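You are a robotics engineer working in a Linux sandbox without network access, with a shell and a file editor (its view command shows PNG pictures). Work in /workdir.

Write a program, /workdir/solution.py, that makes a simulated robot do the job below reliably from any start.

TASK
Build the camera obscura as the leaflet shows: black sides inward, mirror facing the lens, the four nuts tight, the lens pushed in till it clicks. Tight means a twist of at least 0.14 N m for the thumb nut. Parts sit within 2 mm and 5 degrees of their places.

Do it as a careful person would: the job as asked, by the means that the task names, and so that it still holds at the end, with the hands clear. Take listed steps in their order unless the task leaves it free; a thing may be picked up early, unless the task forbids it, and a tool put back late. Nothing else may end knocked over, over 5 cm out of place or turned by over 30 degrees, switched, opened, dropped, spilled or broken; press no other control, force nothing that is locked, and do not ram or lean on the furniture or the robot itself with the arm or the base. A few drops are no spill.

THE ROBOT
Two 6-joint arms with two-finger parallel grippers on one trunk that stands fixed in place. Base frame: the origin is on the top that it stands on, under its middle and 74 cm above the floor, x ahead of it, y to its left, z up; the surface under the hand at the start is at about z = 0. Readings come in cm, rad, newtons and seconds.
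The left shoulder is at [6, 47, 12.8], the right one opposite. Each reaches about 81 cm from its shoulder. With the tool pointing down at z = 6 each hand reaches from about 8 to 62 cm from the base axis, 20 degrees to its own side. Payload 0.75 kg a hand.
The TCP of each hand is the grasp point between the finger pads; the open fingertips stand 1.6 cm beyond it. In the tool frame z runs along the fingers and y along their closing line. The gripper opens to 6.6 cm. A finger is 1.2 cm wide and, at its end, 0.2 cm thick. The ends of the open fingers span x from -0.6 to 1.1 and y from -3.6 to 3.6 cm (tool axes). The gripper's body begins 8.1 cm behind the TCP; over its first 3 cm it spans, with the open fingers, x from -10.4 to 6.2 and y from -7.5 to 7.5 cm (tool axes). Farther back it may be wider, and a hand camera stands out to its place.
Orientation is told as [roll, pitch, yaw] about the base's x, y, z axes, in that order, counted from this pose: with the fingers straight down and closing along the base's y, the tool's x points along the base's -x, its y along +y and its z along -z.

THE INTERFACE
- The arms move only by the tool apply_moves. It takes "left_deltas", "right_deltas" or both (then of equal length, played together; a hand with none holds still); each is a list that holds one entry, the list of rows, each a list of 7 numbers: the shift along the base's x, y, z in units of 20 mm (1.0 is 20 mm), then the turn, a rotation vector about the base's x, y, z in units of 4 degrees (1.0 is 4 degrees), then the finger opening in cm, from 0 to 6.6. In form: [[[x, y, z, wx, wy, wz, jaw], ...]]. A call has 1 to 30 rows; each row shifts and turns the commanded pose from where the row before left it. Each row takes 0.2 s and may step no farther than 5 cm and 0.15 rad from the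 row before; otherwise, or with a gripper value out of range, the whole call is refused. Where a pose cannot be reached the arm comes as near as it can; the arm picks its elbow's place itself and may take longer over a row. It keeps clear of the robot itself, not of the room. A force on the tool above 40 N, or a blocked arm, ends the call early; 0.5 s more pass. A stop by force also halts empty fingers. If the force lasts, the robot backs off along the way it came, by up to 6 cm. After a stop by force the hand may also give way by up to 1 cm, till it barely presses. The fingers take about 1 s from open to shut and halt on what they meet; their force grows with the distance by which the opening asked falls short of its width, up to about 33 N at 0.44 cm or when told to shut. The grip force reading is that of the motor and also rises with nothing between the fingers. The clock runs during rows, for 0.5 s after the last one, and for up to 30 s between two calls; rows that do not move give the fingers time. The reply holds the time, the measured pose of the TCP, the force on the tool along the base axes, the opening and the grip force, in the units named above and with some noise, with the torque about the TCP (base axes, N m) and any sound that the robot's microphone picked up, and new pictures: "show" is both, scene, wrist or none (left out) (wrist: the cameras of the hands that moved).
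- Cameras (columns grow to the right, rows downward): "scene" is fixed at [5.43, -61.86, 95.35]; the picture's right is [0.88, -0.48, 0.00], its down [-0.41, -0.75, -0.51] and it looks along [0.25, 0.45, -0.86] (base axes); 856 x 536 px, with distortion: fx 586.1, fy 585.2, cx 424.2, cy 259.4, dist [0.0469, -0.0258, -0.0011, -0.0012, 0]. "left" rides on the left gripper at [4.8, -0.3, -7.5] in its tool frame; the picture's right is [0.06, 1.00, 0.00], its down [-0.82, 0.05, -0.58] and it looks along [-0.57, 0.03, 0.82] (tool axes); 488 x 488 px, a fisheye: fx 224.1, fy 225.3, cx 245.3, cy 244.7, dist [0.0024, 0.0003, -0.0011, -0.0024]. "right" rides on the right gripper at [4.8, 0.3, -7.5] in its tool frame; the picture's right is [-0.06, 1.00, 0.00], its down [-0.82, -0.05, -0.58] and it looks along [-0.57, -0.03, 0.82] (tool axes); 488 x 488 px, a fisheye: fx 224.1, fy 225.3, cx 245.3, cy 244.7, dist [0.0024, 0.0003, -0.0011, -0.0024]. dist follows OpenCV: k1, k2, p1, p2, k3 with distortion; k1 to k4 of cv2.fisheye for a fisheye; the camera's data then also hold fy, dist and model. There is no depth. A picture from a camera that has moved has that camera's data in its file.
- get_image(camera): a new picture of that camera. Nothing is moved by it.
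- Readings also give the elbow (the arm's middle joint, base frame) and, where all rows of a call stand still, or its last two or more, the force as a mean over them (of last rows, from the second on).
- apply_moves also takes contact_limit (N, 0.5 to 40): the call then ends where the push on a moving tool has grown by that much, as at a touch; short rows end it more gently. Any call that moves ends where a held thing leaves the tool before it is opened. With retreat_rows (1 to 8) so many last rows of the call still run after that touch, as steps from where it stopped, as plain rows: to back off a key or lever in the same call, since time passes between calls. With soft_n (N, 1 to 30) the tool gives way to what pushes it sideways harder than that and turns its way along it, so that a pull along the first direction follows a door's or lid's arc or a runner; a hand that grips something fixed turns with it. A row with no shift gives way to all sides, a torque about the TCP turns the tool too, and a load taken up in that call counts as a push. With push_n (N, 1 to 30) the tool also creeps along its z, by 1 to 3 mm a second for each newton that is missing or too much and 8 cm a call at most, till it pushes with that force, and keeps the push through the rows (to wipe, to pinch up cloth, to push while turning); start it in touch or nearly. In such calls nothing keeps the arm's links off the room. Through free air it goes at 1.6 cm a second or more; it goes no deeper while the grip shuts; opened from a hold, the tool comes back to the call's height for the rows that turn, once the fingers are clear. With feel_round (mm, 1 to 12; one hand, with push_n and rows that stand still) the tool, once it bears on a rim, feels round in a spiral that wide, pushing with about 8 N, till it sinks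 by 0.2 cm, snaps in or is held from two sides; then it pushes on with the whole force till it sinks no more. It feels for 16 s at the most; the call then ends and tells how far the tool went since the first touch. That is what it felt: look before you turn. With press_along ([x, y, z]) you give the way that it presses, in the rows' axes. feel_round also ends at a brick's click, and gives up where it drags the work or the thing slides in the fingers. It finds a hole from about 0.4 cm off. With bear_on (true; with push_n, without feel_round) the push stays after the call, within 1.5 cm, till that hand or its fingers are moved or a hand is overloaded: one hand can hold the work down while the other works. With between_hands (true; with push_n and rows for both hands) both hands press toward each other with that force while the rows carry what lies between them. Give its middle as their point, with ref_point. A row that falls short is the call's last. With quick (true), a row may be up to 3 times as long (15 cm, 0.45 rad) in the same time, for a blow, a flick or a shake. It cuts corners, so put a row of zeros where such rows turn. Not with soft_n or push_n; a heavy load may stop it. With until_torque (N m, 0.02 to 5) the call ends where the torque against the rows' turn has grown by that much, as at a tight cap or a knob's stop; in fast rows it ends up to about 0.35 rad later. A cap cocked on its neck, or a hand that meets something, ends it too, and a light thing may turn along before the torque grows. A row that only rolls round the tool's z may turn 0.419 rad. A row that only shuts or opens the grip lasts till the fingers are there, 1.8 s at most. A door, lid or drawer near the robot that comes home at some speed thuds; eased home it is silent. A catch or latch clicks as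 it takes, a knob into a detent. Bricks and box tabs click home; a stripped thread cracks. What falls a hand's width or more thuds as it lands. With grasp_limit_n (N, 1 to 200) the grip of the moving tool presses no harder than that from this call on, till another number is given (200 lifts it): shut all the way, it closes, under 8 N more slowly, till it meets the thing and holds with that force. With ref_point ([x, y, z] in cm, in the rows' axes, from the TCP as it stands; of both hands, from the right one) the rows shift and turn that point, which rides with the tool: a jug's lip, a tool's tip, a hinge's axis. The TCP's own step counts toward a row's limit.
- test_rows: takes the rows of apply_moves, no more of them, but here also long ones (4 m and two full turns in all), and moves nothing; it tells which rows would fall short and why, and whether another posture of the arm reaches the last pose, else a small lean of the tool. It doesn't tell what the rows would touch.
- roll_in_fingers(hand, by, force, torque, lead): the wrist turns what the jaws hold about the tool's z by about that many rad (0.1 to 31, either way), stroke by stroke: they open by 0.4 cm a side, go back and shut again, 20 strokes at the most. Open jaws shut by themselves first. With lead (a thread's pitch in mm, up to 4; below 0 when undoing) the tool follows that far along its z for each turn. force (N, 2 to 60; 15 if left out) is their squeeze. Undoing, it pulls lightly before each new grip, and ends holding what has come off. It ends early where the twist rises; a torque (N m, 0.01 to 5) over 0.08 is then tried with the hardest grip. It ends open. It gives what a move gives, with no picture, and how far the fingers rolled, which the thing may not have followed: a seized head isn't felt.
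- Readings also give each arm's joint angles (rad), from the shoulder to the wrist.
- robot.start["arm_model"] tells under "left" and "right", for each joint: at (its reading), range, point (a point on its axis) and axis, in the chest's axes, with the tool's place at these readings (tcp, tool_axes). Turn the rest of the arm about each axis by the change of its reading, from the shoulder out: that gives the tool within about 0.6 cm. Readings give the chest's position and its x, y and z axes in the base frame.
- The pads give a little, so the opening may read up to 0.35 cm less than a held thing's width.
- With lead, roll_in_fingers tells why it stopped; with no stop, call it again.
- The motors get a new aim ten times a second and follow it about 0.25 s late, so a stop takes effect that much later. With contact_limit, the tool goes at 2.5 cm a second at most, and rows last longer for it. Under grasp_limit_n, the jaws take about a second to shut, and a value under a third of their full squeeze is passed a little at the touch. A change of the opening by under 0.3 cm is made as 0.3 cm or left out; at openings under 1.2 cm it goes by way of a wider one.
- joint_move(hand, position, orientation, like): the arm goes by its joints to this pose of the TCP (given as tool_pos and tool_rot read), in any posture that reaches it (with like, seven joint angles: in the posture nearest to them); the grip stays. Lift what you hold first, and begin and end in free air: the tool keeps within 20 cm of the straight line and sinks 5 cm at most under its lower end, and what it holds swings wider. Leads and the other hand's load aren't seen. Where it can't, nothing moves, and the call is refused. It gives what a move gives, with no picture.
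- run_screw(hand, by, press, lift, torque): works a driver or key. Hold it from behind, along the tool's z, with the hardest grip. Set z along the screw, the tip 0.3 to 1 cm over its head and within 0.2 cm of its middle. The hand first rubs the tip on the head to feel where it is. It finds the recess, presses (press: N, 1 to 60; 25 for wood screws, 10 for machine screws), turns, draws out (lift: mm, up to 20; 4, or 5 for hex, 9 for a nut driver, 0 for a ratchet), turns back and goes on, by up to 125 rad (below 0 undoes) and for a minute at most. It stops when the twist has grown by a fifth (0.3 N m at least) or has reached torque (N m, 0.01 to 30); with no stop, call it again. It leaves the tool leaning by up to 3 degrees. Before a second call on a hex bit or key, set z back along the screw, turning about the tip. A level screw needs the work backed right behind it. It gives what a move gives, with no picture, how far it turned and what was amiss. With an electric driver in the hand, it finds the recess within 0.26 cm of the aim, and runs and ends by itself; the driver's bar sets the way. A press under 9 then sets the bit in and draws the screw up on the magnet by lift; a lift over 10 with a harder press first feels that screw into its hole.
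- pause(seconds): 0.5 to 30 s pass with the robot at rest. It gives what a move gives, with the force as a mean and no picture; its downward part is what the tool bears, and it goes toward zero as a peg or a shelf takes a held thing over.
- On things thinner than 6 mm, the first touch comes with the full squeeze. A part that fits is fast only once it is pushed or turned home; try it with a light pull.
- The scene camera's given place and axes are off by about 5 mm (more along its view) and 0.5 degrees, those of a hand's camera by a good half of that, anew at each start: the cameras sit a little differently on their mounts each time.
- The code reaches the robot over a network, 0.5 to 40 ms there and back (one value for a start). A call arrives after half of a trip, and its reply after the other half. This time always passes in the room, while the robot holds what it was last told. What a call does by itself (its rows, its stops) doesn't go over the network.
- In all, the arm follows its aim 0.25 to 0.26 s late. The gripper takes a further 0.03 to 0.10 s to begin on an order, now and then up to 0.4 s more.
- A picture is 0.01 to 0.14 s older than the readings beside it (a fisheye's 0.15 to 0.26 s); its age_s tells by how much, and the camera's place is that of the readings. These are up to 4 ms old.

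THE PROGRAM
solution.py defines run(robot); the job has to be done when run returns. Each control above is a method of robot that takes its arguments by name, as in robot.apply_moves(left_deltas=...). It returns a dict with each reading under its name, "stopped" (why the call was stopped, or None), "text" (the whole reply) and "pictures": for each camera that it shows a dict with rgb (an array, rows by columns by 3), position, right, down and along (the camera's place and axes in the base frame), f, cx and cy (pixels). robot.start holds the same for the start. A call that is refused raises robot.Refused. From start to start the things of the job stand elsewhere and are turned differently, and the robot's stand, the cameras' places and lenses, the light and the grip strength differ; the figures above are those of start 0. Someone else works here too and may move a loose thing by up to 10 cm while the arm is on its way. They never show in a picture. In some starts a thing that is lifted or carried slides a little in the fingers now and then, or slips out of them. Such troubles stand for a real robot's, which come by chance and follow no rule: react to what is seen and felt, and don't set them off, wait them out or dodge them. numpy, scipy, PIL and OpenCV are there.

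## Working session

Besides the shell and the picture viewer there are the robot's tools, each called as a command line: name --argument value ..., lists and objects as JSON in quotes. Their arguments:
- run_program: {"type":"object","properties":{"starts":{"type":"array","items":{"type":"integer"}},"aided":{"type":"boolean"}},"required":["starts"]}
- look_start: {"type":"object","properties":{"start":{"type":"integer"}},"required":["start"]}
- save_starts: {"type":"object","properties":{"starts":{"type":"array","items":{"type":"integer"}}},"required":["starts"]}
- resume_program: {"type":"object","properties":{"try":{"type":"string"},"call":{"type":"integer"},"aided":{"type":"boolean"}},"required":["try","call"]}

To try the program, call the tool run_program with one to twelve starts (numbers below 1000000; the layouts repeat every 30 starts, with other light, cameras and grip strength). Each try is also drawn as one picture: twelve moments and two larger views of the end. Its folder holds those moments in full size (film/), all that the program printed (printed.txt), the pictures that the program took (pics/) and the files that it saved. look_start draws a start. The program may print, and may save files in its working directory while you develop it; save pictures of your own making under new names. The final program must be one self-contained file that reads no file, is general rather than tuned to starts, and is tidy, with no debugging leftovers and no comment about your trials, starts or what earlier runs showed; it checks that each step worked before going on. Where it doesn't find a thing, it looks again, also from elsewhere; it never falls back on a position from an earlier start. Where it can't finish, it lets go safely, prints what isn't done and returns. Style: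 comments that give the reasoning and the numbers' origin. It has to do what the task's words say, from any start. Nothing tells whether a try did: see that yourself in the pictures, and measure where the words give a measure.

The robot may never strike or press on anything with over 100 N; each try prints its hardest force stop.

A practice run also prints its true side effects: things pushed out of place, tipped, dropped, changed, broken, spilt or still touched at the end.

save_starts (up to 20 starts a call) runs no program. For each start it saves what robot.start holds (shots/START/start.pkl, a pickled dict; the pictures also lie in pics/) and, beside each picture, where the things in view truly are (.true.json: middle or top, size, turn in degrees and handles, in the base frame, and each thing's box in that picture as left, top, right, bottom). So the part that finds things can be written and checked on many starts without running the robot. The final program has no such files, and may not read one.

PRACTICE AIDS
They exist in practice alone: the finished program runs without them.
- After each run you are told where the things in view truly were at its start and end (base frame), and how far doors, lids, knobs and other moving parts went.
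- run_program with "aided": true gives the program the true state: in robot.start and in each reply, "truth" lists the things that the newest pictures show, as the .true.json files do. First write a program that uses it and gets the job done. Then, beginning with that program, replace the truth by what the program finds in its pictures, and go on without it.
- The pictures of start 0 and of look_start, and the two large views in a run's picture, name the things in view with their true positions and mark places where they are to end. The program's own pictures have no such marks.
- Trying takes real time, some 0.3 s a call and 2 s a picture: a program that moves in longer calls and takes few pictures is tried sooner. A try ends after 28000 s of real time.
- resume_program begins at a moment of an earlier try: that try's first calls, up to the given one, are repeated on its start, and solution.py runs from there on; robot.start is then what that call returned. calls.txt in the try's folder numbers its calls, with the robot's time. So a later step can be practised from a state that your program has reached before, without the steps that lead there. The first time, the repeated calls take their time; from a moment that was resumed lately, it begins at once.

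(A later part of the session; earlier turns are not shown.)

```bash
cd /workdir/runs; sed -n 672,708p 063_start83/log.txt | sed 's/  */ /g; s/{.name.: .[a-z ]*., //; s/.size.*yaw/yaw/' | cut -c1-260; echo; sed -n 668,694p 063_start66/log.txt | sed 's/  */ /g; s/{.name.: .[a-z ]*., //; s/.size.*yaw/yaw/' | cut -c1-260
```

```text
 948 hood 0.60 0.60 0.38 0.38 0.37 0.38 mm [-0.8 0.2 0.2] deg [ 0.2 0.1 -0.4]
 ?0.60 [1 0 0] [0 0 0] -0.1 t0
 951 build 0.75 mm [ 0.3 0.1 -0.2] deg [ 0. 0. -0.2]
 951 hood 0.59 0.58 0.35 0.55 0.44 0.41 mm [-0.5 -0.2 0. ] deg [-0.1 -0.2 -0.1]
 ?0.59 [1 0 0] [0 0 0] -0.1 t0
[step8] call 951 t=1792 cpu=192
 take lens right cost 3.0 lean 60 
 954 lens 0.82 mm [-0.4 -1.3 2.1] deg [0. 0. 0.1]
 bare 0.03 of 367
 956 lens 0.75 mm [0.1 0.3 0.6] deg [ 0. 0. -0.1]
 bare 0.00 of 595
 959 lens 0.72 mm [0.4 0.5 0.1] deg [0. 0. 1.]
 bare 0.00 of 1014
 959 at grasp off mm [0.4 0.5 0.1] deg [ 0.5 -0.2 -0.1] Fz -0.9 gap 5.42
 960 shut off mm [0.9 0.5 0.6] deg [ 0.4 -0.3 0. ] Fz -1.0 gap 3.6
 966 build 0.55 mm [-0.8 -0.2 -0.1] deg [-0. -0. 0.1]
 966 load 0.09 mm [ 0.1 -0. -0.5] deg [-0.5 -1.4 0. ]
 970 build 0.47 0.47 mm [-0. -0. -0.] deg [-0. 0. 0.]
 970 build 0.47 mm [ 0.2 -0.1 0.1] deg [-0. 0. -0.2]
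 970 load 0.14 mm [ 0.8 -0.3 -0.5] deg [-0.5 -1.4 -0. ]
 971 hover h 1.66 [ 0. -1. 0.7 0.1 -0.3 0.2] Fz -3.8 gap 3.6
 972 gate 1.2 feel h 0.75 off mm [-0. 3. 2.8] deg [ 0.8 -0.8 1. ] Fz -0.1 gap 3.6
 973 build 0.45 0.45 mm [-0. -0. -0.] deg [-0. 0. -0.]
 973 build 0.45 mm [0.1 0.2 0.1] deg [-0. 0. 0.1]
 973 load 0.00 mm [0. 0. 0.] deg [ 0. 0. -0.]
 980 hold off mm [0.8 0.4 0.6] deg [-0.4 -0.5 -0.1] Fz 24.5 gap 0.0
push 6 h 0.24 [ 0. 4.82 4.91 1.12 -1.77 0.26] dq [17.74 15.97 -1. 0.89 9.29 1.64] [9.8, 2.0, -0.3] [-0.04, -0.08, -0.06] [0.9, -3.3, 26.1] 'centre': [19.0, 1.6, 5.5], yaw': 160.0, 'tilt': 0, 'foot_top_z': [0.0, 11.0]}
push 10 h 0.24 [ 0. 5.51 4.41 1.12 -2.1 -0.63] dq [40.66 17.83 1.16 -4.9 7.65 4.48] [15.3, -2.2, 2.1] [-0.07, -0.17, -0.07] [-0.3, -2.8, 27.3] 'centre': [19.0, 1.6, 5.5], yaw': 160.0, 'tilt': 0, 'foot_top_z': [0.0, 11.0]}
push 14 h 0.22 [ 0. 5.45 4.43 1.17 -2.17 -0.72] dq [52.12 18.33 1.62 -3.52 11.6 3.64] [17.3, -4.6, 1.4] [-0.06, -0.2, -0.06] [0.8, -2.4, 27.3] 'centre': [19.0, 1.6, 5.5], yaw': 160.0, 'tilt': 0, 'foot_top_z': [0.0, 11.0]}
push 18 h 0.20 [ 0. 5.5 4.49 1.12 -2.23 -0.72] dq [64.1 18.61 2.79 -1.34 14.91 4.91] [21.1, -4.0, 1.5] [0.0, -0.15, -0.09] [0.6, -2.9, 28.0] 'centre': [19.0, 1.6, 5.5], yaw': 160.0, 'tilt': 0, 'foot_top_z': [0.0, 11.0]}
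push 22 h 0.13 [ 0. 5.56 4.88 1.1 -2.26 -0.72] dq [75.29 20.92 1.49 0.83 19.4 5.87] [21.8, -4.3, 1.2] [-0.05, -0.44, -0.28] [-0.1, -1.6, 27.8] 'centre': [19.0, 1.6, 5.5], yaw': 160.0, 'tilt': 0, 'foot_top_z': [0.0, 11.0]}
push 26 h 0.11 [ 0. 5.58 5.07 1.13 -2.39 -0.76] dq [87.96 20.18 4.33 2.96 20.75 5.21] [21.7, -6.9, 0.9] [-0.05, -0.35, -0.21] [-0.7, -1.6, 27.1] 'centre': [19.0, 1.6, 5.5], yaw': 159.0, 'tilt': 0, 'foot_top_z': [0.0, 11.0]}
push 30 h 0.05 [ 0. 5.52 6.05 1.16 -2.77 -0.87] dq [100.38 19.57 6.18 2.35 19. 4.71] [22.8, -9.0, 2.1] [-0.07, -0.43, -0.19] [1.2, -1.8, 27.6] 'centre': [18.9, 1.6, 5.5], yaw': 159.0, 'tilt': 0, 'foot_top_z': [0.0, 11.0]}
push 34 h -0.01 [ 0. 5.66 6.83 1.09 -2.98 -0.97] dq [113.14 20.65 5.32 2.4 20.26 6.85] [28.2, -7.1, 1.0] [-0.14, -0.46, -0.21] [-0.1, -2.5, 27.6] 'centre': [18.9, 1.6, 5.5], yaw': 159.0, 'tilt': 0, 'foot_top_z': [0.0, 11.0]}
lens r 69 False 0.75 seen 0.75/0.75 p6 0.24 -9 p10 0.24 -15 p14 0.22 -18 p18 0.20 -21 p22 0.13 -22 p26 0.11 -23 p30 0.05 -25 p34 -0.01 -29 h 0.00 #993
 995 build 0.50 0.50 mm [-0. -0. -0.] deg [-0. 0. 0.]
 995 build 0.50 mm [-0.9 -0.1 -0.1] deg [-0. 0. -0.4]

[step8] call 893 t=1728 cpu=202
 take lens right cost 4.5 lean 30 
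 895 lens 0.80 mm [-1. -1.2 0.4] deg [0. 0. 0.3]
 bare 0.02 of 432
 898 lens 0.81 mm [-0.1 0. 0.4] deg [ 0. -0. -0.]
 bare 0.03 of 653
 902 lens 0.77 mm [0. 0.5 0.9] deg [ 0. -0. -0.1]
 bare 0.04 of 1029
 902 at grasp off mm [ 0.2 0.1 -0.8] deg [ 0.2 0.1 -0.1] Fz 0.7 gap 5.4
 903 shut off mm [ 0.5 0. -0.6] deg [ 0.1 0.1 -0.1] Fz 0.7 gap 3.58
 908 build 0.53 mm [ 0. -1.2 -1.9] deg [ 0. -0. -0.4]
 908 load 0.09 mm [-0. -0.1 -0.4] deg [-1.5 0.4 0. ]
 911 build 0.51 mm [0.3 0.7 0.7] deg [0. 0. 0.1]
 911 load 0.00 mm [0. 0. 0.] deg [0. 0. 0.]
 912 hover h 1.53 [ 0. -0.1 -0.5 0.1 -0.1 0.2] Fz 0.7 gap 3.58
 913 gate 1.2 feel h 0.83 off mm [ 0. -0.6 0.2] deg [-1.4 -0.4 -0.6] Fz -0.5 gap 3.58
 914 build 0.52 mm [ 0.1 -0.3 -0.1] deg [0. 0. 0.3]
 914 load 0.09 mm [-0. -0.1 -0.4] deg [-1.5 0.3 0. ]
 920 hold off mm [-0.8 -0.6 1.6] deg [-0.6 0.1 -0.1] Fz 31.0 gap 0.0
push 6 h 0.66 [ 0. -0.23 1.08 -1.79 -0.37 -1.24] dq [ -7.4 -22.63 -15.41 19.05 -8.44 -13. ] [-2.5, -4.5, -10.8] [-0.37, 0.07, 0.24] [1.6, 1.5, 34.4] 'centre': [15.2, 14.4, 5.5], yaw': 77.0, 'tilt': 0, 'foot_top_z': [0.0, 11.0]}
push 10 h 0.50 [ 0. 0.27 2.55 -2.11 -0.66 -1.01] dq [ -9.84 -19.69 -21.67 24.5 -9.53 -9.24] [-4.0, -9.3, -11.9] [-0.36, -0.01, 0.19] [0.8, 3.4, 35.2] 'centre': [15.2, 14.4, 5.6], yaw': 77.0, 'tilt': 0, 'foot_top_z': [0.0, 11.1]}
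push 14 h 0.25 [ 0. 0.3 4.33 -2.25 -1.17 -1.07] dq [-11.61 -18.01 -27.32 24.97 -7.75 -6.58] [-5.0, -12.2, -11.9] [-0.21, 0.08, 0.15] [2.1, 6.0, 38.8] 'centre': [15.2, 14.5, 5.6], yaw': 77.0, 'tilt': 1, 'foot_top_z': [0.0, 11.3]}
 stop: stopped in row 2 (left hand): the force on the tool passed its limit at 42 N (the readings are from after the stop); the commanded pose is now the measured one []
push 18 h 0.33 [ 0. -0.07 3.7 -2.38 -0.99 -0.93] dq [ 0. 23.23 6.5 0. 0. 0. ] [0.6, 1.5, -5.1] [-0.05, -0.01, 0.0] [-1.2, 1.2, -0.5] 'centre': [15.3, 14.4, 5.6], yaw': 77.0, 'tilt': 0, 'foot_top_z': [0.0, 11.2]}
lens r 41 False 0.83 seen 0.80/0.80 p6 0.66 -5 p10 0.50 -10 p14 0.25 -13 p18 0.33 2 h 0.32 #929
 931 build 0.63 mm [ 0.8 0.3 -0.8] deg [ 0. -0. 0.4]
 931 load 0.59 mm [ 0.1 0.3 -3.4] deg [-8.8 1.9 0. ]
```

```bash
cd /workdir/dev; cat dbg.py | head -20; python dbg.py 063_start83 970 1000 4; ls ../runs/063_start83/dbg_* | awk -F_ '$4+0>=970 && $4+0<=1000' | wc -l
```

```text
"""python dbg.py RUNDIR first last [per row]: montage of debug overlays by call number"""
import sys,glob,cv2,u,numpy as np
d=sorted(glob.glob('/workdir/runs/'+sys.argv[1]+'*'),key=len)[0]; a,b=int(sys.argv[2]),int(sys.argv[3]); n=int(sys.argv[4]) if len(sys.argv)>4 else 4
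fs=[f for f in sorted(glob.glob(d+'/dbg_*.png')) if a<=int(f[:-4].split('_')[-1])<=b]
cv2.imwrite('/workdir/a.png',u.grid([cv2.imread(f) for f in fs[:16]],n)); print(len(fs))
22
22
```

View /workdir/a.png

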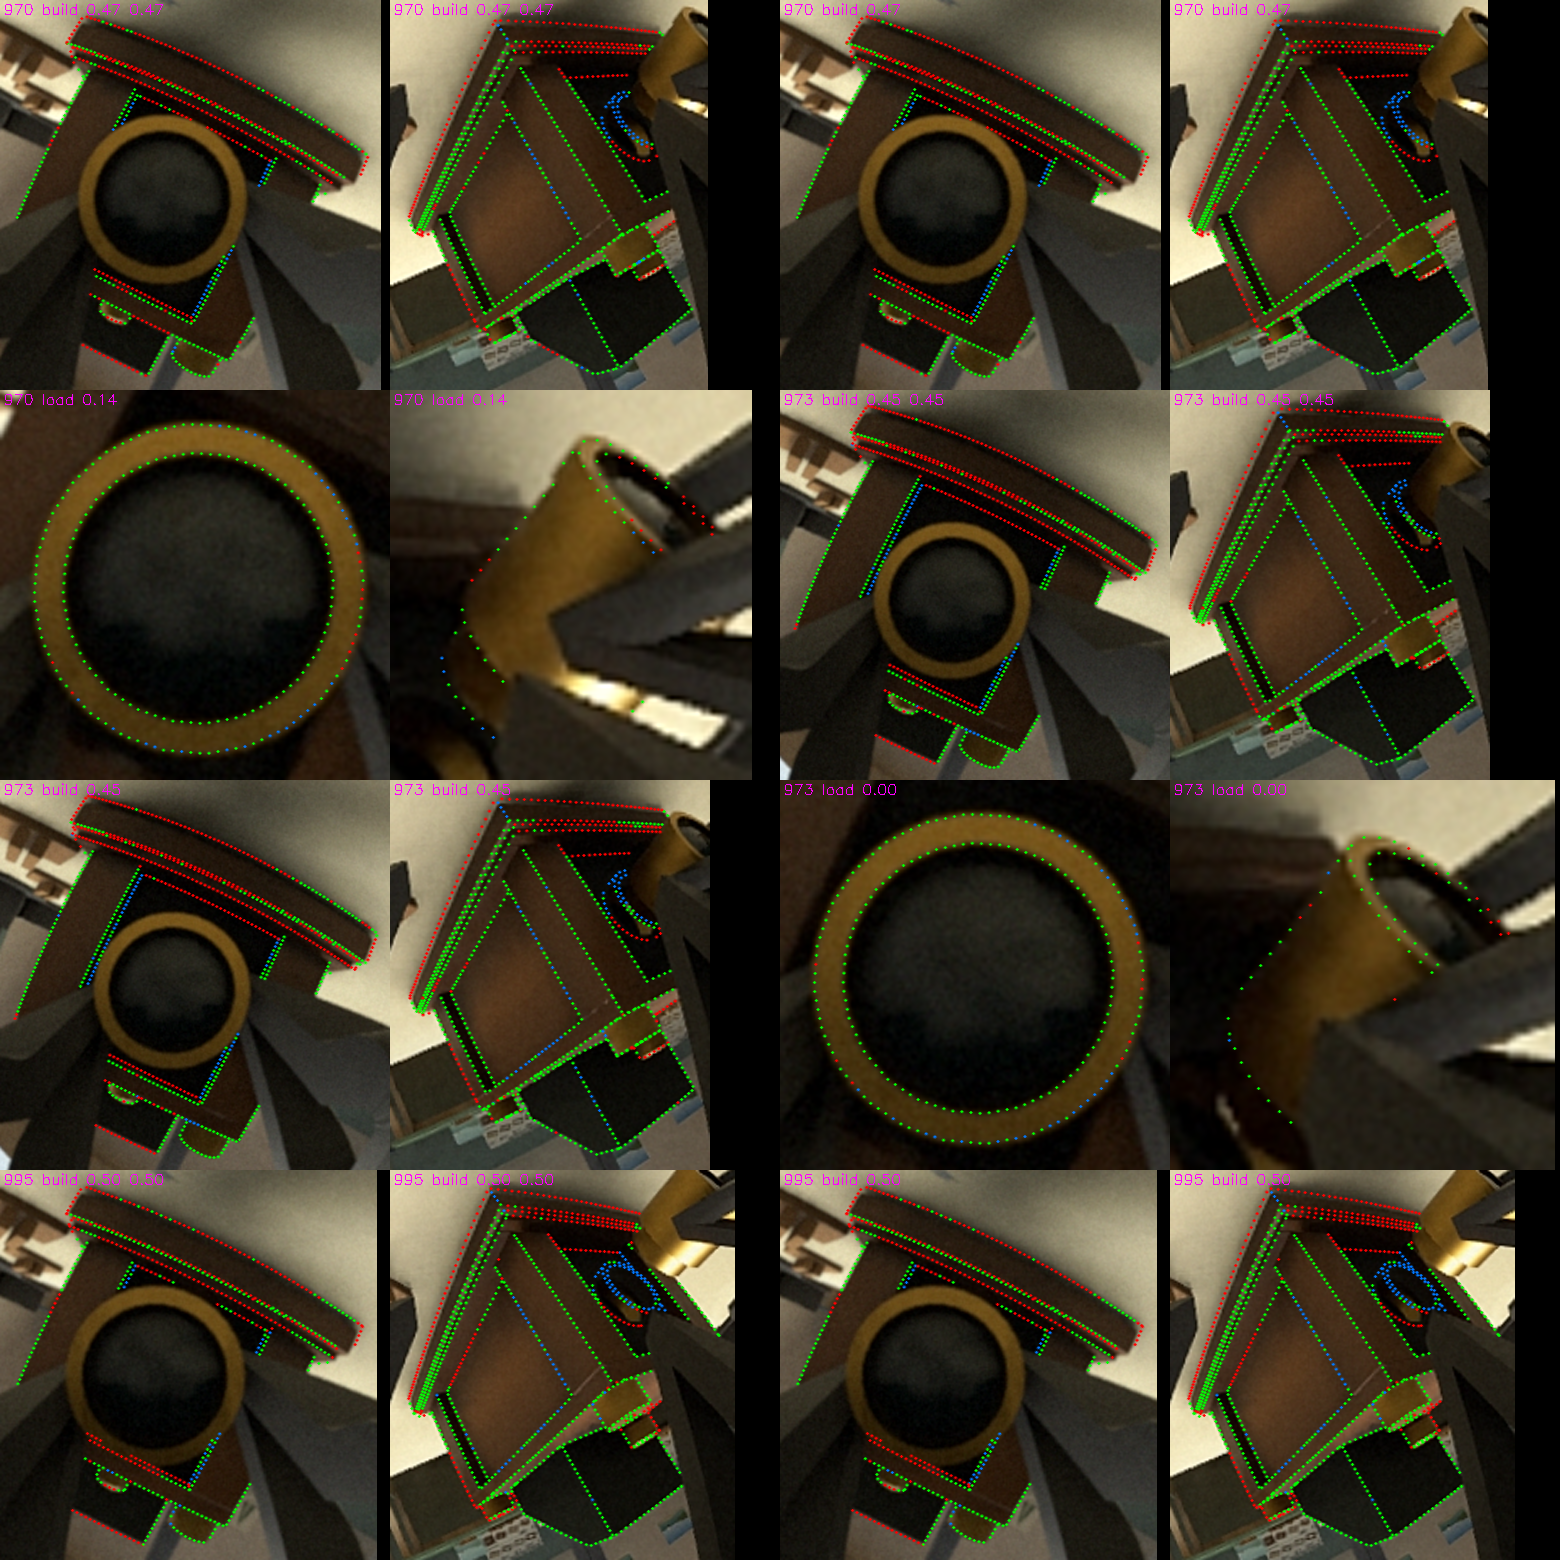

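```bash
cd /workdir; ls; wc -l src/*.py; cat src/header.txt; cat dev/build.py; cat dev/stub_main.py
```

```text
a.png
b.png
backup
dev
pics
runs
shots
solution.py
src
start0
    82 src/a_geo.py
   113 src/b_arm.py
   247 src/c_shapes.py
   249 src/d_vision.py
   266 src/e_find.py
   284 src/f_rig.py
    94 src/g_survey.py
   297 src/h_plan.py
   606 src/i_hand.py
   330 src/j_job.py
  2568 total
"""Builds the camera obscura."""
"""src/*.py -> solution.py (self-contained)"""
import glob,re,sys
head=open('/workdir/src/header.txt').read()
parts=[]
for f in sorted(glob.glob('/workdir/src/[a-z]_*.py')):
    lines=[l for l in open(f).read().split('\n') if not re.match(r'from [a-z]_\w+ import \*',l) and not l.rstrip().endswith('# dev')]
    parts.append('\n'.join(lines).strip('\n'))
text=head+'\n\n\n'.join(parts)+'\n'
text=re.sub(r'\n{4,}','\n\n\n',text)
open(sys.argv[1] if len(sys.argv)>1 else '/workdir/solution.py','w').write(text)
compile(text,'solution','exec')
print(len(text.split('\n')),'lines; suspicious:',[l.strip()[:90] for l in text.split('\n') if re.search(r'self\.(rig\.)?(say|keep|tell|show|record|check|truth|log|told|tried)\b|\bdev\b|\.log\b(?!\()',l)])
import os; os.environ['OPENBLAS_NUM_THREADS']='1'
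import sys; sys.path.insert(0,'/workdir/dev')
from harness import *
from j_job import *
class J(Job,Debug): pass
@quiet
def run(robot):
    job=J(Counting(robot))
    try:
        job.build(); say('BUILT',job.reply['clock'])
    except (Stuck,Trouble,robot.Refused) as reason:
        print(traceback.format_exc()); save(job,'fail'); say('STOPPED',reason,len(job.open_seats),job.reply['clock'])
    job.rest()
```

```bash
cd /workdir; cat src/j_job.py
```

```text
from i_hand import *

# ---------------------------------------------------------------- sliding the base

# The base is too heavy to lift, but it slides when it is held by the mirror's brass frame.
BY_THE_FRAME = [pinch(WINDOW, 0, FLOOR + .06, yaw) for yaw in (0, 90, 180, 270)]
FRAME_WIDTH = 6.1
BULK = Shape(box(9.5, 6.4, (0, 14), ANY))  # the finished build
USUAL_RELAYS = 5  # of posts and nuts, which the rough cost of a site leaves out


def remoteness(frames, T):
    """How far the ends of the base lie in each of these frames from where they do at T."""
    return np.max([norm(frames[:, :2] @ [x, 0, 0, 1] - T[:2] @ [x, 0, 0, 1]) for x in (-9, 9)], 0)


class Slider(Hands):
    """The arms reach a seat steadily only within some 50 cm of a shoulder, so the base is first slid to where they do."""

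    def crowding(self, frames, tool, need):
        """What it costs that the palm comes nearer than that to the mast or the leaflet."""
        palms = frames[:, :3, :3] @ at(tool, (0, 0, -12)) + frames[:, :3, 3]
        tall = [thing for thing in self.things + self.fixed if thing.shape in (POLE, LEAFLET)]
        return sum((np.maximum(0, need - thing.shape.distance(at(inv(thing.T), palms))) / 1.5) ** 2 for thing in tall)

    def seat_costs(self, frames, seat, holds, walls):
        """For each of these frames of the base: how awkward that seat is to fill with the best of these holds, clear of those walls."""
        options, costs, away = {}, np.full(len(frames), 30.), frames[:, :3, :3] @ seat.out * (seat.depth + 1)
        for (arm, grasp, cost), T in itertools.product(sorted(holds, key=lambda hold: hold[2]), seat.frames):
            tool = T @ grasp
            wrist, (blades, palm) = (arm, *(at(tool, (0, 0, -HAND)) / 2).round()), hand_parts(tool, HANDLING[seat.name].loose)
            if wrist not in options and awkwardness(np.pi, np.arccos(np.clip(-seat.out @ tool[:3, 2], -1, 1)), seat) < np.inf:
                if lowest(palm) > 1 and clearance([palm], walls, 1) > .6 and clearance([blades], walls, 1) > .1:
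                    options[wrist] = arm, tool, cost
        for arm, tool, cost in options.values():
            rough = cost + rough_costs(arm, frames, tool, away, seat)
            some = rough < costs
            costs[some] = np.minimum(costs[some], rough[some] + self.crowding(frames[some], tool, 13.5 if seat.name == "nut" else 10))
        return costs

    def site_costs(self, frames):
        """For each of these frames of the base: about how awkward the whole job is there."""
        total, walls = 0, [Thing(BASE, EYE)]
        for step in STEPS:
            name, handling = step[0].name, HANDLING[step[0].name]
            # Only panels have to go straight from their stands to their seats; all else can be put down on the way.
            relayed = [(arm, grasp, cost + RELAY + 1) for arm in self.arms for grasp, cost in handling.grasps if KINDS[name].stand is not STAND]
            if len(step) == 4:
                total += sum(self.seat_costs(frames, seat, relayed, walls) - RELAY - 1 for seat in step)
            else:
                holds = [relayed + self.holds(part, self.starts(part, part.T), handling.opening) for part in self.parts(name)]
                total += np.min([sum(self.seat_costs(frames, *pair, walls) for pair in zip(step, order)) for order in itertools.permutations(holds)], 0)
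            walls += [Thing(KINDS[name].shape, seat.frames[0]) for seat in step]
        return total

    def loose_parts(self):
        return [part for part in self.parts() if part is not self.base and not part.kind.stand]

    def slides(self):
        """The frames to which the base can slide in steps of 1 cm or 10 degrees, the toll for each, and a function that
        gives the way to one of them. A loose part in the way costs about as much as 12 cm."""
        def room(things):
            points = np.vstack([at(thing.T, thing.shape.skin) for thing in things])
            points = np.unique(np.round(points[(points[:, 2] < 12) & (norm(points[:, :2] - self.base.T[:2, 3]) < 38), :2] * 2) / 2, axis=0)
            return np.concatenate([norm(np.maximum(np.abs((points - places[:, None]) @ about(2, yaw)[:2, :2]) - BASE.high[:2], 0)).min(1, initial=9) for yaw in yaws])

        def way_to(end):
            return [frames[end]] if end == start else way_to(before[end]) + [frames[end]]

        steps, yaws = np.arange(-20., 21), yaw_of(self.base.T) + np.arange(36) * 10 * DEG
        places = self.base.T[:2, 3] + np.stack(np.meshgrid(steps, steps), -1).reshape(-1, 2)
        frames = np.repeat([about(2, yaw) for yaw in yaws], len(places), 0)
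        frames[:, :2, 3] = np.tile(places, (36, 1))
        start, cells = len(places) // 2, np.arange(len(frames)).reshape(36, len(steps), len(steps))
        loose = self.loose_parts()
        hard = room([thing for thing in self.things + self.fixed if thing not in loose + [self.base]])
        stretch = np.min([rough_costs(arm, frames, BY_THE_FRAME[0], (0, 0, 1.2)) for arm in self.arms], 0)
        free = (hard >= min(1.2, hard[start] - .01)) & (stretch < 3) & (self.crowding(frames, BY_THE_FRAME[0], 9) < 1)
        toll = np.where(free, 1 + np.maximum(0, 2.5 - hard) + sum(2 * ramp(room([part]), 2.5, 1.2) for part in loose), np.inf)
        toll[start] = 1
        pairs = [(cells, np.roll(cells, 1, 0), 1.5), (cells[:, 1:], cells[:, :-1], 1), (cells[..., 1:], cells[..., :-1], 1),
                 (cells[:, 1:, 1:], cells[:, :-1, :-1], 1.4), (cells[:, 1:, :-1], cells[:, :-1, 1:], 1.4)]
        a, b, length = np.concatenate([[a.ravel(), b.ravel(), length * (toll[a] + toll[b]).ravel() / 2] for a, b, length in pairs], 1)
        some = length < np.inf
        graph = csr_matrix((length[some], (a[some].astype(int), b[some].astype(int))), (len(frames),) * 2)
        far, before = dijkstra(graph, False, start, return_predecessors=True)
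        return frames, far, way_to

    def clearing(self, way):
        """A loose part that lies in this way or that the build would hem in at its end, and the carry that takes it aside.

        None if all is clear; a carry without an arm if a part in the way cannot be taken.
        """
        swept, bulk, stuck = [Thing(BASE, T) for T in way[1:]], Thing(BULK, way[-1]), None
        for part in self.loose_parts():
            in_way = clearance([part], swept, 1) < min(1, clearance([part], [self.base], 1) - .05)
            if in_way or part.name != "post" and clearance([part], [bulk], 4) < 4:
                goals = self.imagined(way[-1]).goals(next(step for step in STEPS if step[0].name == part.name))
                carry = self.relay(part, goals, swept[::2] + [bulk])
                if carry.arm:
                    return part, carry
                stuck = (part, carry) if in_way else stuck
        return stuck

    def imagined(self, T):
        """A copy of all this to plan in, with the base at T."""
        twin, twins = copy.copy(self), {thing: copy.copy(thing) for thing in self.things}
        twin.things, twin.base, twin.arms = list(twins.values()), twins[self.base], [copy.copy(arm) for arm in self.arms]
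        twin.base.T, twin.built, (twin.left, twin.right) = T, [twin.base], twin.arms
        return twin

    def rehearse(self, way, limit):
        """What the whole job costs if the base goes this way, planned carry by carry; it is given up beyond that limit."""
        twin, total = self.imagined(self.base.T), 0
        while total < limit and (choice := twin.clearing(way)):
            part, carry = choice
            if not carry.arm:
                return np.inf
            part.become(carry.goal.kind, carry.goal.T)
            total += RELAY
            self.told.append("clear " + part.name[:4])  # dev
        twin.base.T = way[-1]
        for step in STEPS:
            seats = list(step)
            while seats and total < limit:
                part, (cost, arm, grasp, _, goal) = twin.next_carry(seats)
                part.become(goal.kind or KINDS[part.name], goal.T)
                total += cost if goal.seat else RELAY
                self.told.append(part.name[:2].replace("le", "LE" if part.name == "lens" else "le") + ":" + arm.name[0] + ("%.0f/%.0f/%.0f" % (cost, np.arccos(-(goal.T @ grasp)[2, 2]) / DEG, (arm.angles(shift(*goal.away) @ goal.T @ grasp)[2] - STRAIGHT) / DEG) if goal.seat else "*"))  # dev
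                if goal.seat:
                    twin.built.append(part)
                    seats.remove(goal.seat)
        if total < limit:  # the lens needs the other hand to hold the build
            arm.q = arm.angles(goal.T @ grasp)
            total += 15 * (not twin.footholds(twin.other(arm)))
            self.told.append("hold %d" % len(twin.footholds(twin.other(arm))))  # dev
        return total

    def choose_site(self):
        """Rehearses the job at the likeliest sites. What it costs there beyond the usual is held against their neighbours too."""
        frames, far, way_to = self.slides()
        costs, best = np.full(len(frames), np.inf), (np.inf, self.base.T)
        costs[far < 70] = self.site_costs(frames[far < 70]) + .2 * far[far < 70] + 2 * (far[far < 70] > 0)
        for _ in range(10):
            site = costs.argmin()
            if costs[site] + USUAL_RELAYS * RELAY > best[0] - 2:
                break
            self.told = []  # dev
            try:
                cost = .2 * far[site] + 2 * (far[site] > 0) + self.rehearse(way_to(site), min(best[0], 99))
            except Stuck:
                cost = np.inf
            self.tried("site (%.0f %.0f %.0f) far %.0f rough %.0f exact %.0f" % (*frames[site][:2, 3], yaw_of(frames[site]) / DEG, far[site], costs[site], cost), cost < best[0])  # dev
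            best = cheapest(best, (cost, frames[site]))
            costs += np.clip(cost - costs[site] - USUAL_RELAYS * RELAY, 3, 20) * np.exp(-(remoteness(frames, frames[site]) / 5) ** 2)
        return best[1]

    def leg(self, arm, grasp, way):
        """As many of the first steps of this way as the arm can drag the base through, and their strain."""
        steps, total, last = [], 0, None
        for T in way[:11]:
            q = arm.angles(shift(z=1.2) @ T @ grasp)
            if strain(q) == np.inf or last is not None and abs(q[5] - last[5]) > 1:
                break
            if clearance(hand_parts(T @ grasp, OPEN), [thing for thing in self.things + self.fixed if thing is not self.base], 1) < .8:
                break
            steps, total, last = steps + [T], total + strain(q), q
        return steps, total

    def see_base(self, arm, reaches):
        frames = [self.base.T @ about(2, angle * DEG) for angle in ((0,) if reaches is CLOSE else (0, 7, -7))]
        view = self.snap(arm)
        if self.best_fit([view], self.base, frames, NEARBY, reaches) < .35:
            raise Lost(self.base)

    def drag(self, way):
        """Slides the base along the first stretch of that way."""
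        arm, grasp, steps, _ = min(((arm, grasp, *self.leg(arm, grasp, way)) for arm in self.arms for grasp in BY_THE_FRAME),
                                   key=lambda choice: choice[3] / 10 - len(choice[2]))
        if len(steps) < 2:
            return False
        self.park(self.other(arm))
        arm.jaw = OPEN
        above = raised(arm.angles(self.base.T @ grasp), 11)
        self.travel(arm, above, still=1)
        self.see_base(arm, FAR_OFF)
        self.settle(arm, shift(z=3) @ self.base.T @ grasp, .15)
        self.see_base(arm, CLOSE)
        tool = self.base.T @ grasp
        self.settle(arm, shift(z=.1) @ tool, .1, PADS, 4)
        self.glide(arm, shift(z=-.25) @ tool, .2, free=False)
        self.grip(arm, 0)
        if abs(arm.gap - FRAME_WIDTH) < .25:
            # Pulling up by 0.5 cm takes some weight off the table; with more, the pads slip off the low frame.
            hold, tools = inv(arm.pose()) @ self.base.T, [tool] + [shift(z=.5) @ T @ grasp for T in steps]
            path = [arm.angles(moved(A, offset(A, B) * k / 4)) for A, B in zip(tools, tools[1:]) for k in (1, 2, 3, 4)]
            held, lead = self.follow({arm: np.array(path)}, free=False), np.zeros(6)
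            for _ in range(2 * held):  # the soft arm trails its aim by a centimetre or two
                lead = lead + offset(arm.pose(), tools[-1]) * [1, 1, 0, 0, 0, 1]
                q = arm.angles(moved(tools[-1], lead))
                if norm(offset(arm.pose(), tools[-1])[:2]) > .3 and norm(lead[:2]) < 4 and q is not None:
                    self.send({arm: np.linspace(arm.aim, q, 6)[1:]}, 1)
            self.tell("dragged", arm, steps[-1] @ grasp)  # dev
            T = arm.pose() @ hold
            self.base.T = flat(*(T @ shift(WINDOW, 0, FLOOR))[:2, 3], yaw_of(T)) @ shift(-WINDOW)
            q = arm.angles(self.base.T @ grasp)
            self.send({arm: np.linspace(arm.aim, q, 4)[1:]}, 1)
        t = self.truth("base", self.base.middle)  # dev
        self.say("drag", arm.name[0], len(steps), "gap", arm.gap, "want", offset(way[0], steps[-1])[[0, 1, 5]] * [1, 1, 57], "miss", t and np.r_[t["centre"][:2] - steps[-1][:2, 3], wrap(t["yaw"] * DEG - yaw_of(steps[-1])) * 57].round(1))  # dev
        self.grip(arm, OPEN)
        self.glide(arm, shift(z=4) @ self.base.T @ grasp)
        self.glide(arm, arm.pose(raised(arm.q, 7)))
        self.see_base(arm, FAR_OFF)
        return True

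    def advance(self, site):
        """Takes one thing out of the base's way to that site, or drags it a stretch. True once it is as near as it gets."""
        frames, far, way_to = self.slides()
        way = way_to(np.argmin(far + 10 * remoteness(frames, site)) if remoteness(self.base.T[None], site) > 1.8 else far.argmin())
        choice = self.clearing(way)
        if choice and choice[1].arm:
            self.carry_out(*choice)
            return False
        return bool(choice) or not self.drag(way)


# ---------------------------------------------------------------- the job


class Job(Slider):
    def __init__(self, robot):
        super().__init__(robot)
        self.open_seats = [seat for step in STEPS for seat in step]

    def clear_hands(self):
        """Puts back what a hand still holds, and draws the hands out from among the parts."""
        for arm in self.arms:
            if arm.load:
                self.put_aside(arm)
            if arm.pose()[2, 3] < ROD_TOP + 4 and self.room(arm, arm.q) < 2:
                self.withdraw(arm, arm.jaw if arm.jaw > 0 else min(arm.gap + 1, OPEN))

    def sits_in(self, part, seat):
        """Whether a lost part is seen in that seat, or on its rim."""
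        T = seat.frames[0]
        views = self.look_round(at(self.base.T @ T, part.shape.middle), 20, (-70, 30))
        if views:
            self.refit(views, Group(*self.built), NEARBY, FAR_OFF)
        frames = [self.base.T @ shift(*seat.out * height) @ T for height in (0, .4, seat.depth)]
        return views and self.best_fit(views, part, frames, ASTRAY, CLOSE) > .55

    def recover(self, part, seats):
        """Finds a part again that has been moved or has fallen. Gives the seat if it turns out to be home in one of these."""
        self.say("LOST", part.name, part.middle.round())  # dev
        last = part.T
        gone = [thing for thing in self.things if thing is part or thing.name == "stand" and norm(thing.T[:2, 3] - last[:2, 3]) < 1.5]
        self.things = [thing for thing in self.things if thing not in gone]
        for arm in self.arms:
            arm.jaw = OPEN if self.room(arm, arm.q) > 3 else arm.jaw
        for seat in seats:
            if norm((self.base.T @ seat.frames[0] - last)[:2, 3]) < 3 and self.sits_in(part, seat):
                self.things.append(part)
                part.become(KINDS[part.name], part.T)
                return self.finish(part, seat)
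        self.floor = ROD_TOP
        self.seek(self.look_round(at(last, part.shape.middle) * [1, 1, 0], 28, (-100, -20, 60)))
        if part is self.base:
            self.base = self.parts("base")[0]
            self.built = [self.base]
        return None

    def finish(self, part, seat):
        """Gives the seat if the part that sits in it is home, or is a nut that can be run down from there."""
        T = seat.frames[0]
        if seat.name == "nut":
            _, arm, grasp, _, goal = self.plan(part, self.base.T @ T, self.goals([seat]))
            if not arm:
                raise Stuck("a nut is out of reach on its rod")
            self.park(self.other(arm))
            arm.jaw = HANDLING["nut"].loose
            self.travel(arm, within_reach(arm, shift(z=3) @ goal.T @ grasp))
            self.things.remove(part)
            arm.load, arm.hold = part, inv(grasp)
            Screwing(self, arm, seat, T, 0).run_down()
            self.let_go(arm, seat, T)
        home = (inv(self.base.T) @ part.T - T)[:3, 3] @ seat.out < .2
        return self.secure(part, seat, T) if seat.name == "nut" or home and seat.name != "lens" else None

    def persist(self, action, seats=(), times=12):
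        """Repeats the action till it gives a result, and mends in between what has gone wrong."""
        lost, self.grudges = None, collections.Counter()
        for _ in range(times):
            try:
                self.clear_hands()
                result, lost = self.recover(lost, seats) if lost else action(), None
                if result:
                    return result
            except Trouble as trouble:
                self.say("TROUBLE", trouble)  # dev
                lost = getattr(trouble, "part", lost)
        raise Stuck("too many setbacks")

    def build(self):
        self.seek(self.find_base(), calibrate=True)
        self.built = [self.base]
        self.keep("survey")  # dev
        site = self.choose_site()
        self.persist(lambda: self.advance(site), times=24)
        for step in STEPS:
            while seats := [seat for seat in step if seat in self.open_seats]:
                self.open_seats.remove(self.persist(lambda: self.carry_out(*self.next_carry(seats)), seats))
            self.keep("step%d" % STEPS.index(step))  # dev

    def rest(self):
        """Leaves both hands empty and clear of everything, as far as they can get there."""
        for action in (self.clear_hands, *[functools.partial(self.park, arm) for arm in self.arms]):
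            try:
                action()
            except Trouble as trouble:
                print("While clearing the hands:", trouble)


def run(robot):
    job = Job(robot)
    try:
        job.build()
        print("The camera obscura is built.")
    except (Stuck, Trouble, robot.Refused) as reason:
        print("Stopped:", reason, "- not fitted:", ", ".join(seat.name for seat in job.open_seats))
    job.rest()
```

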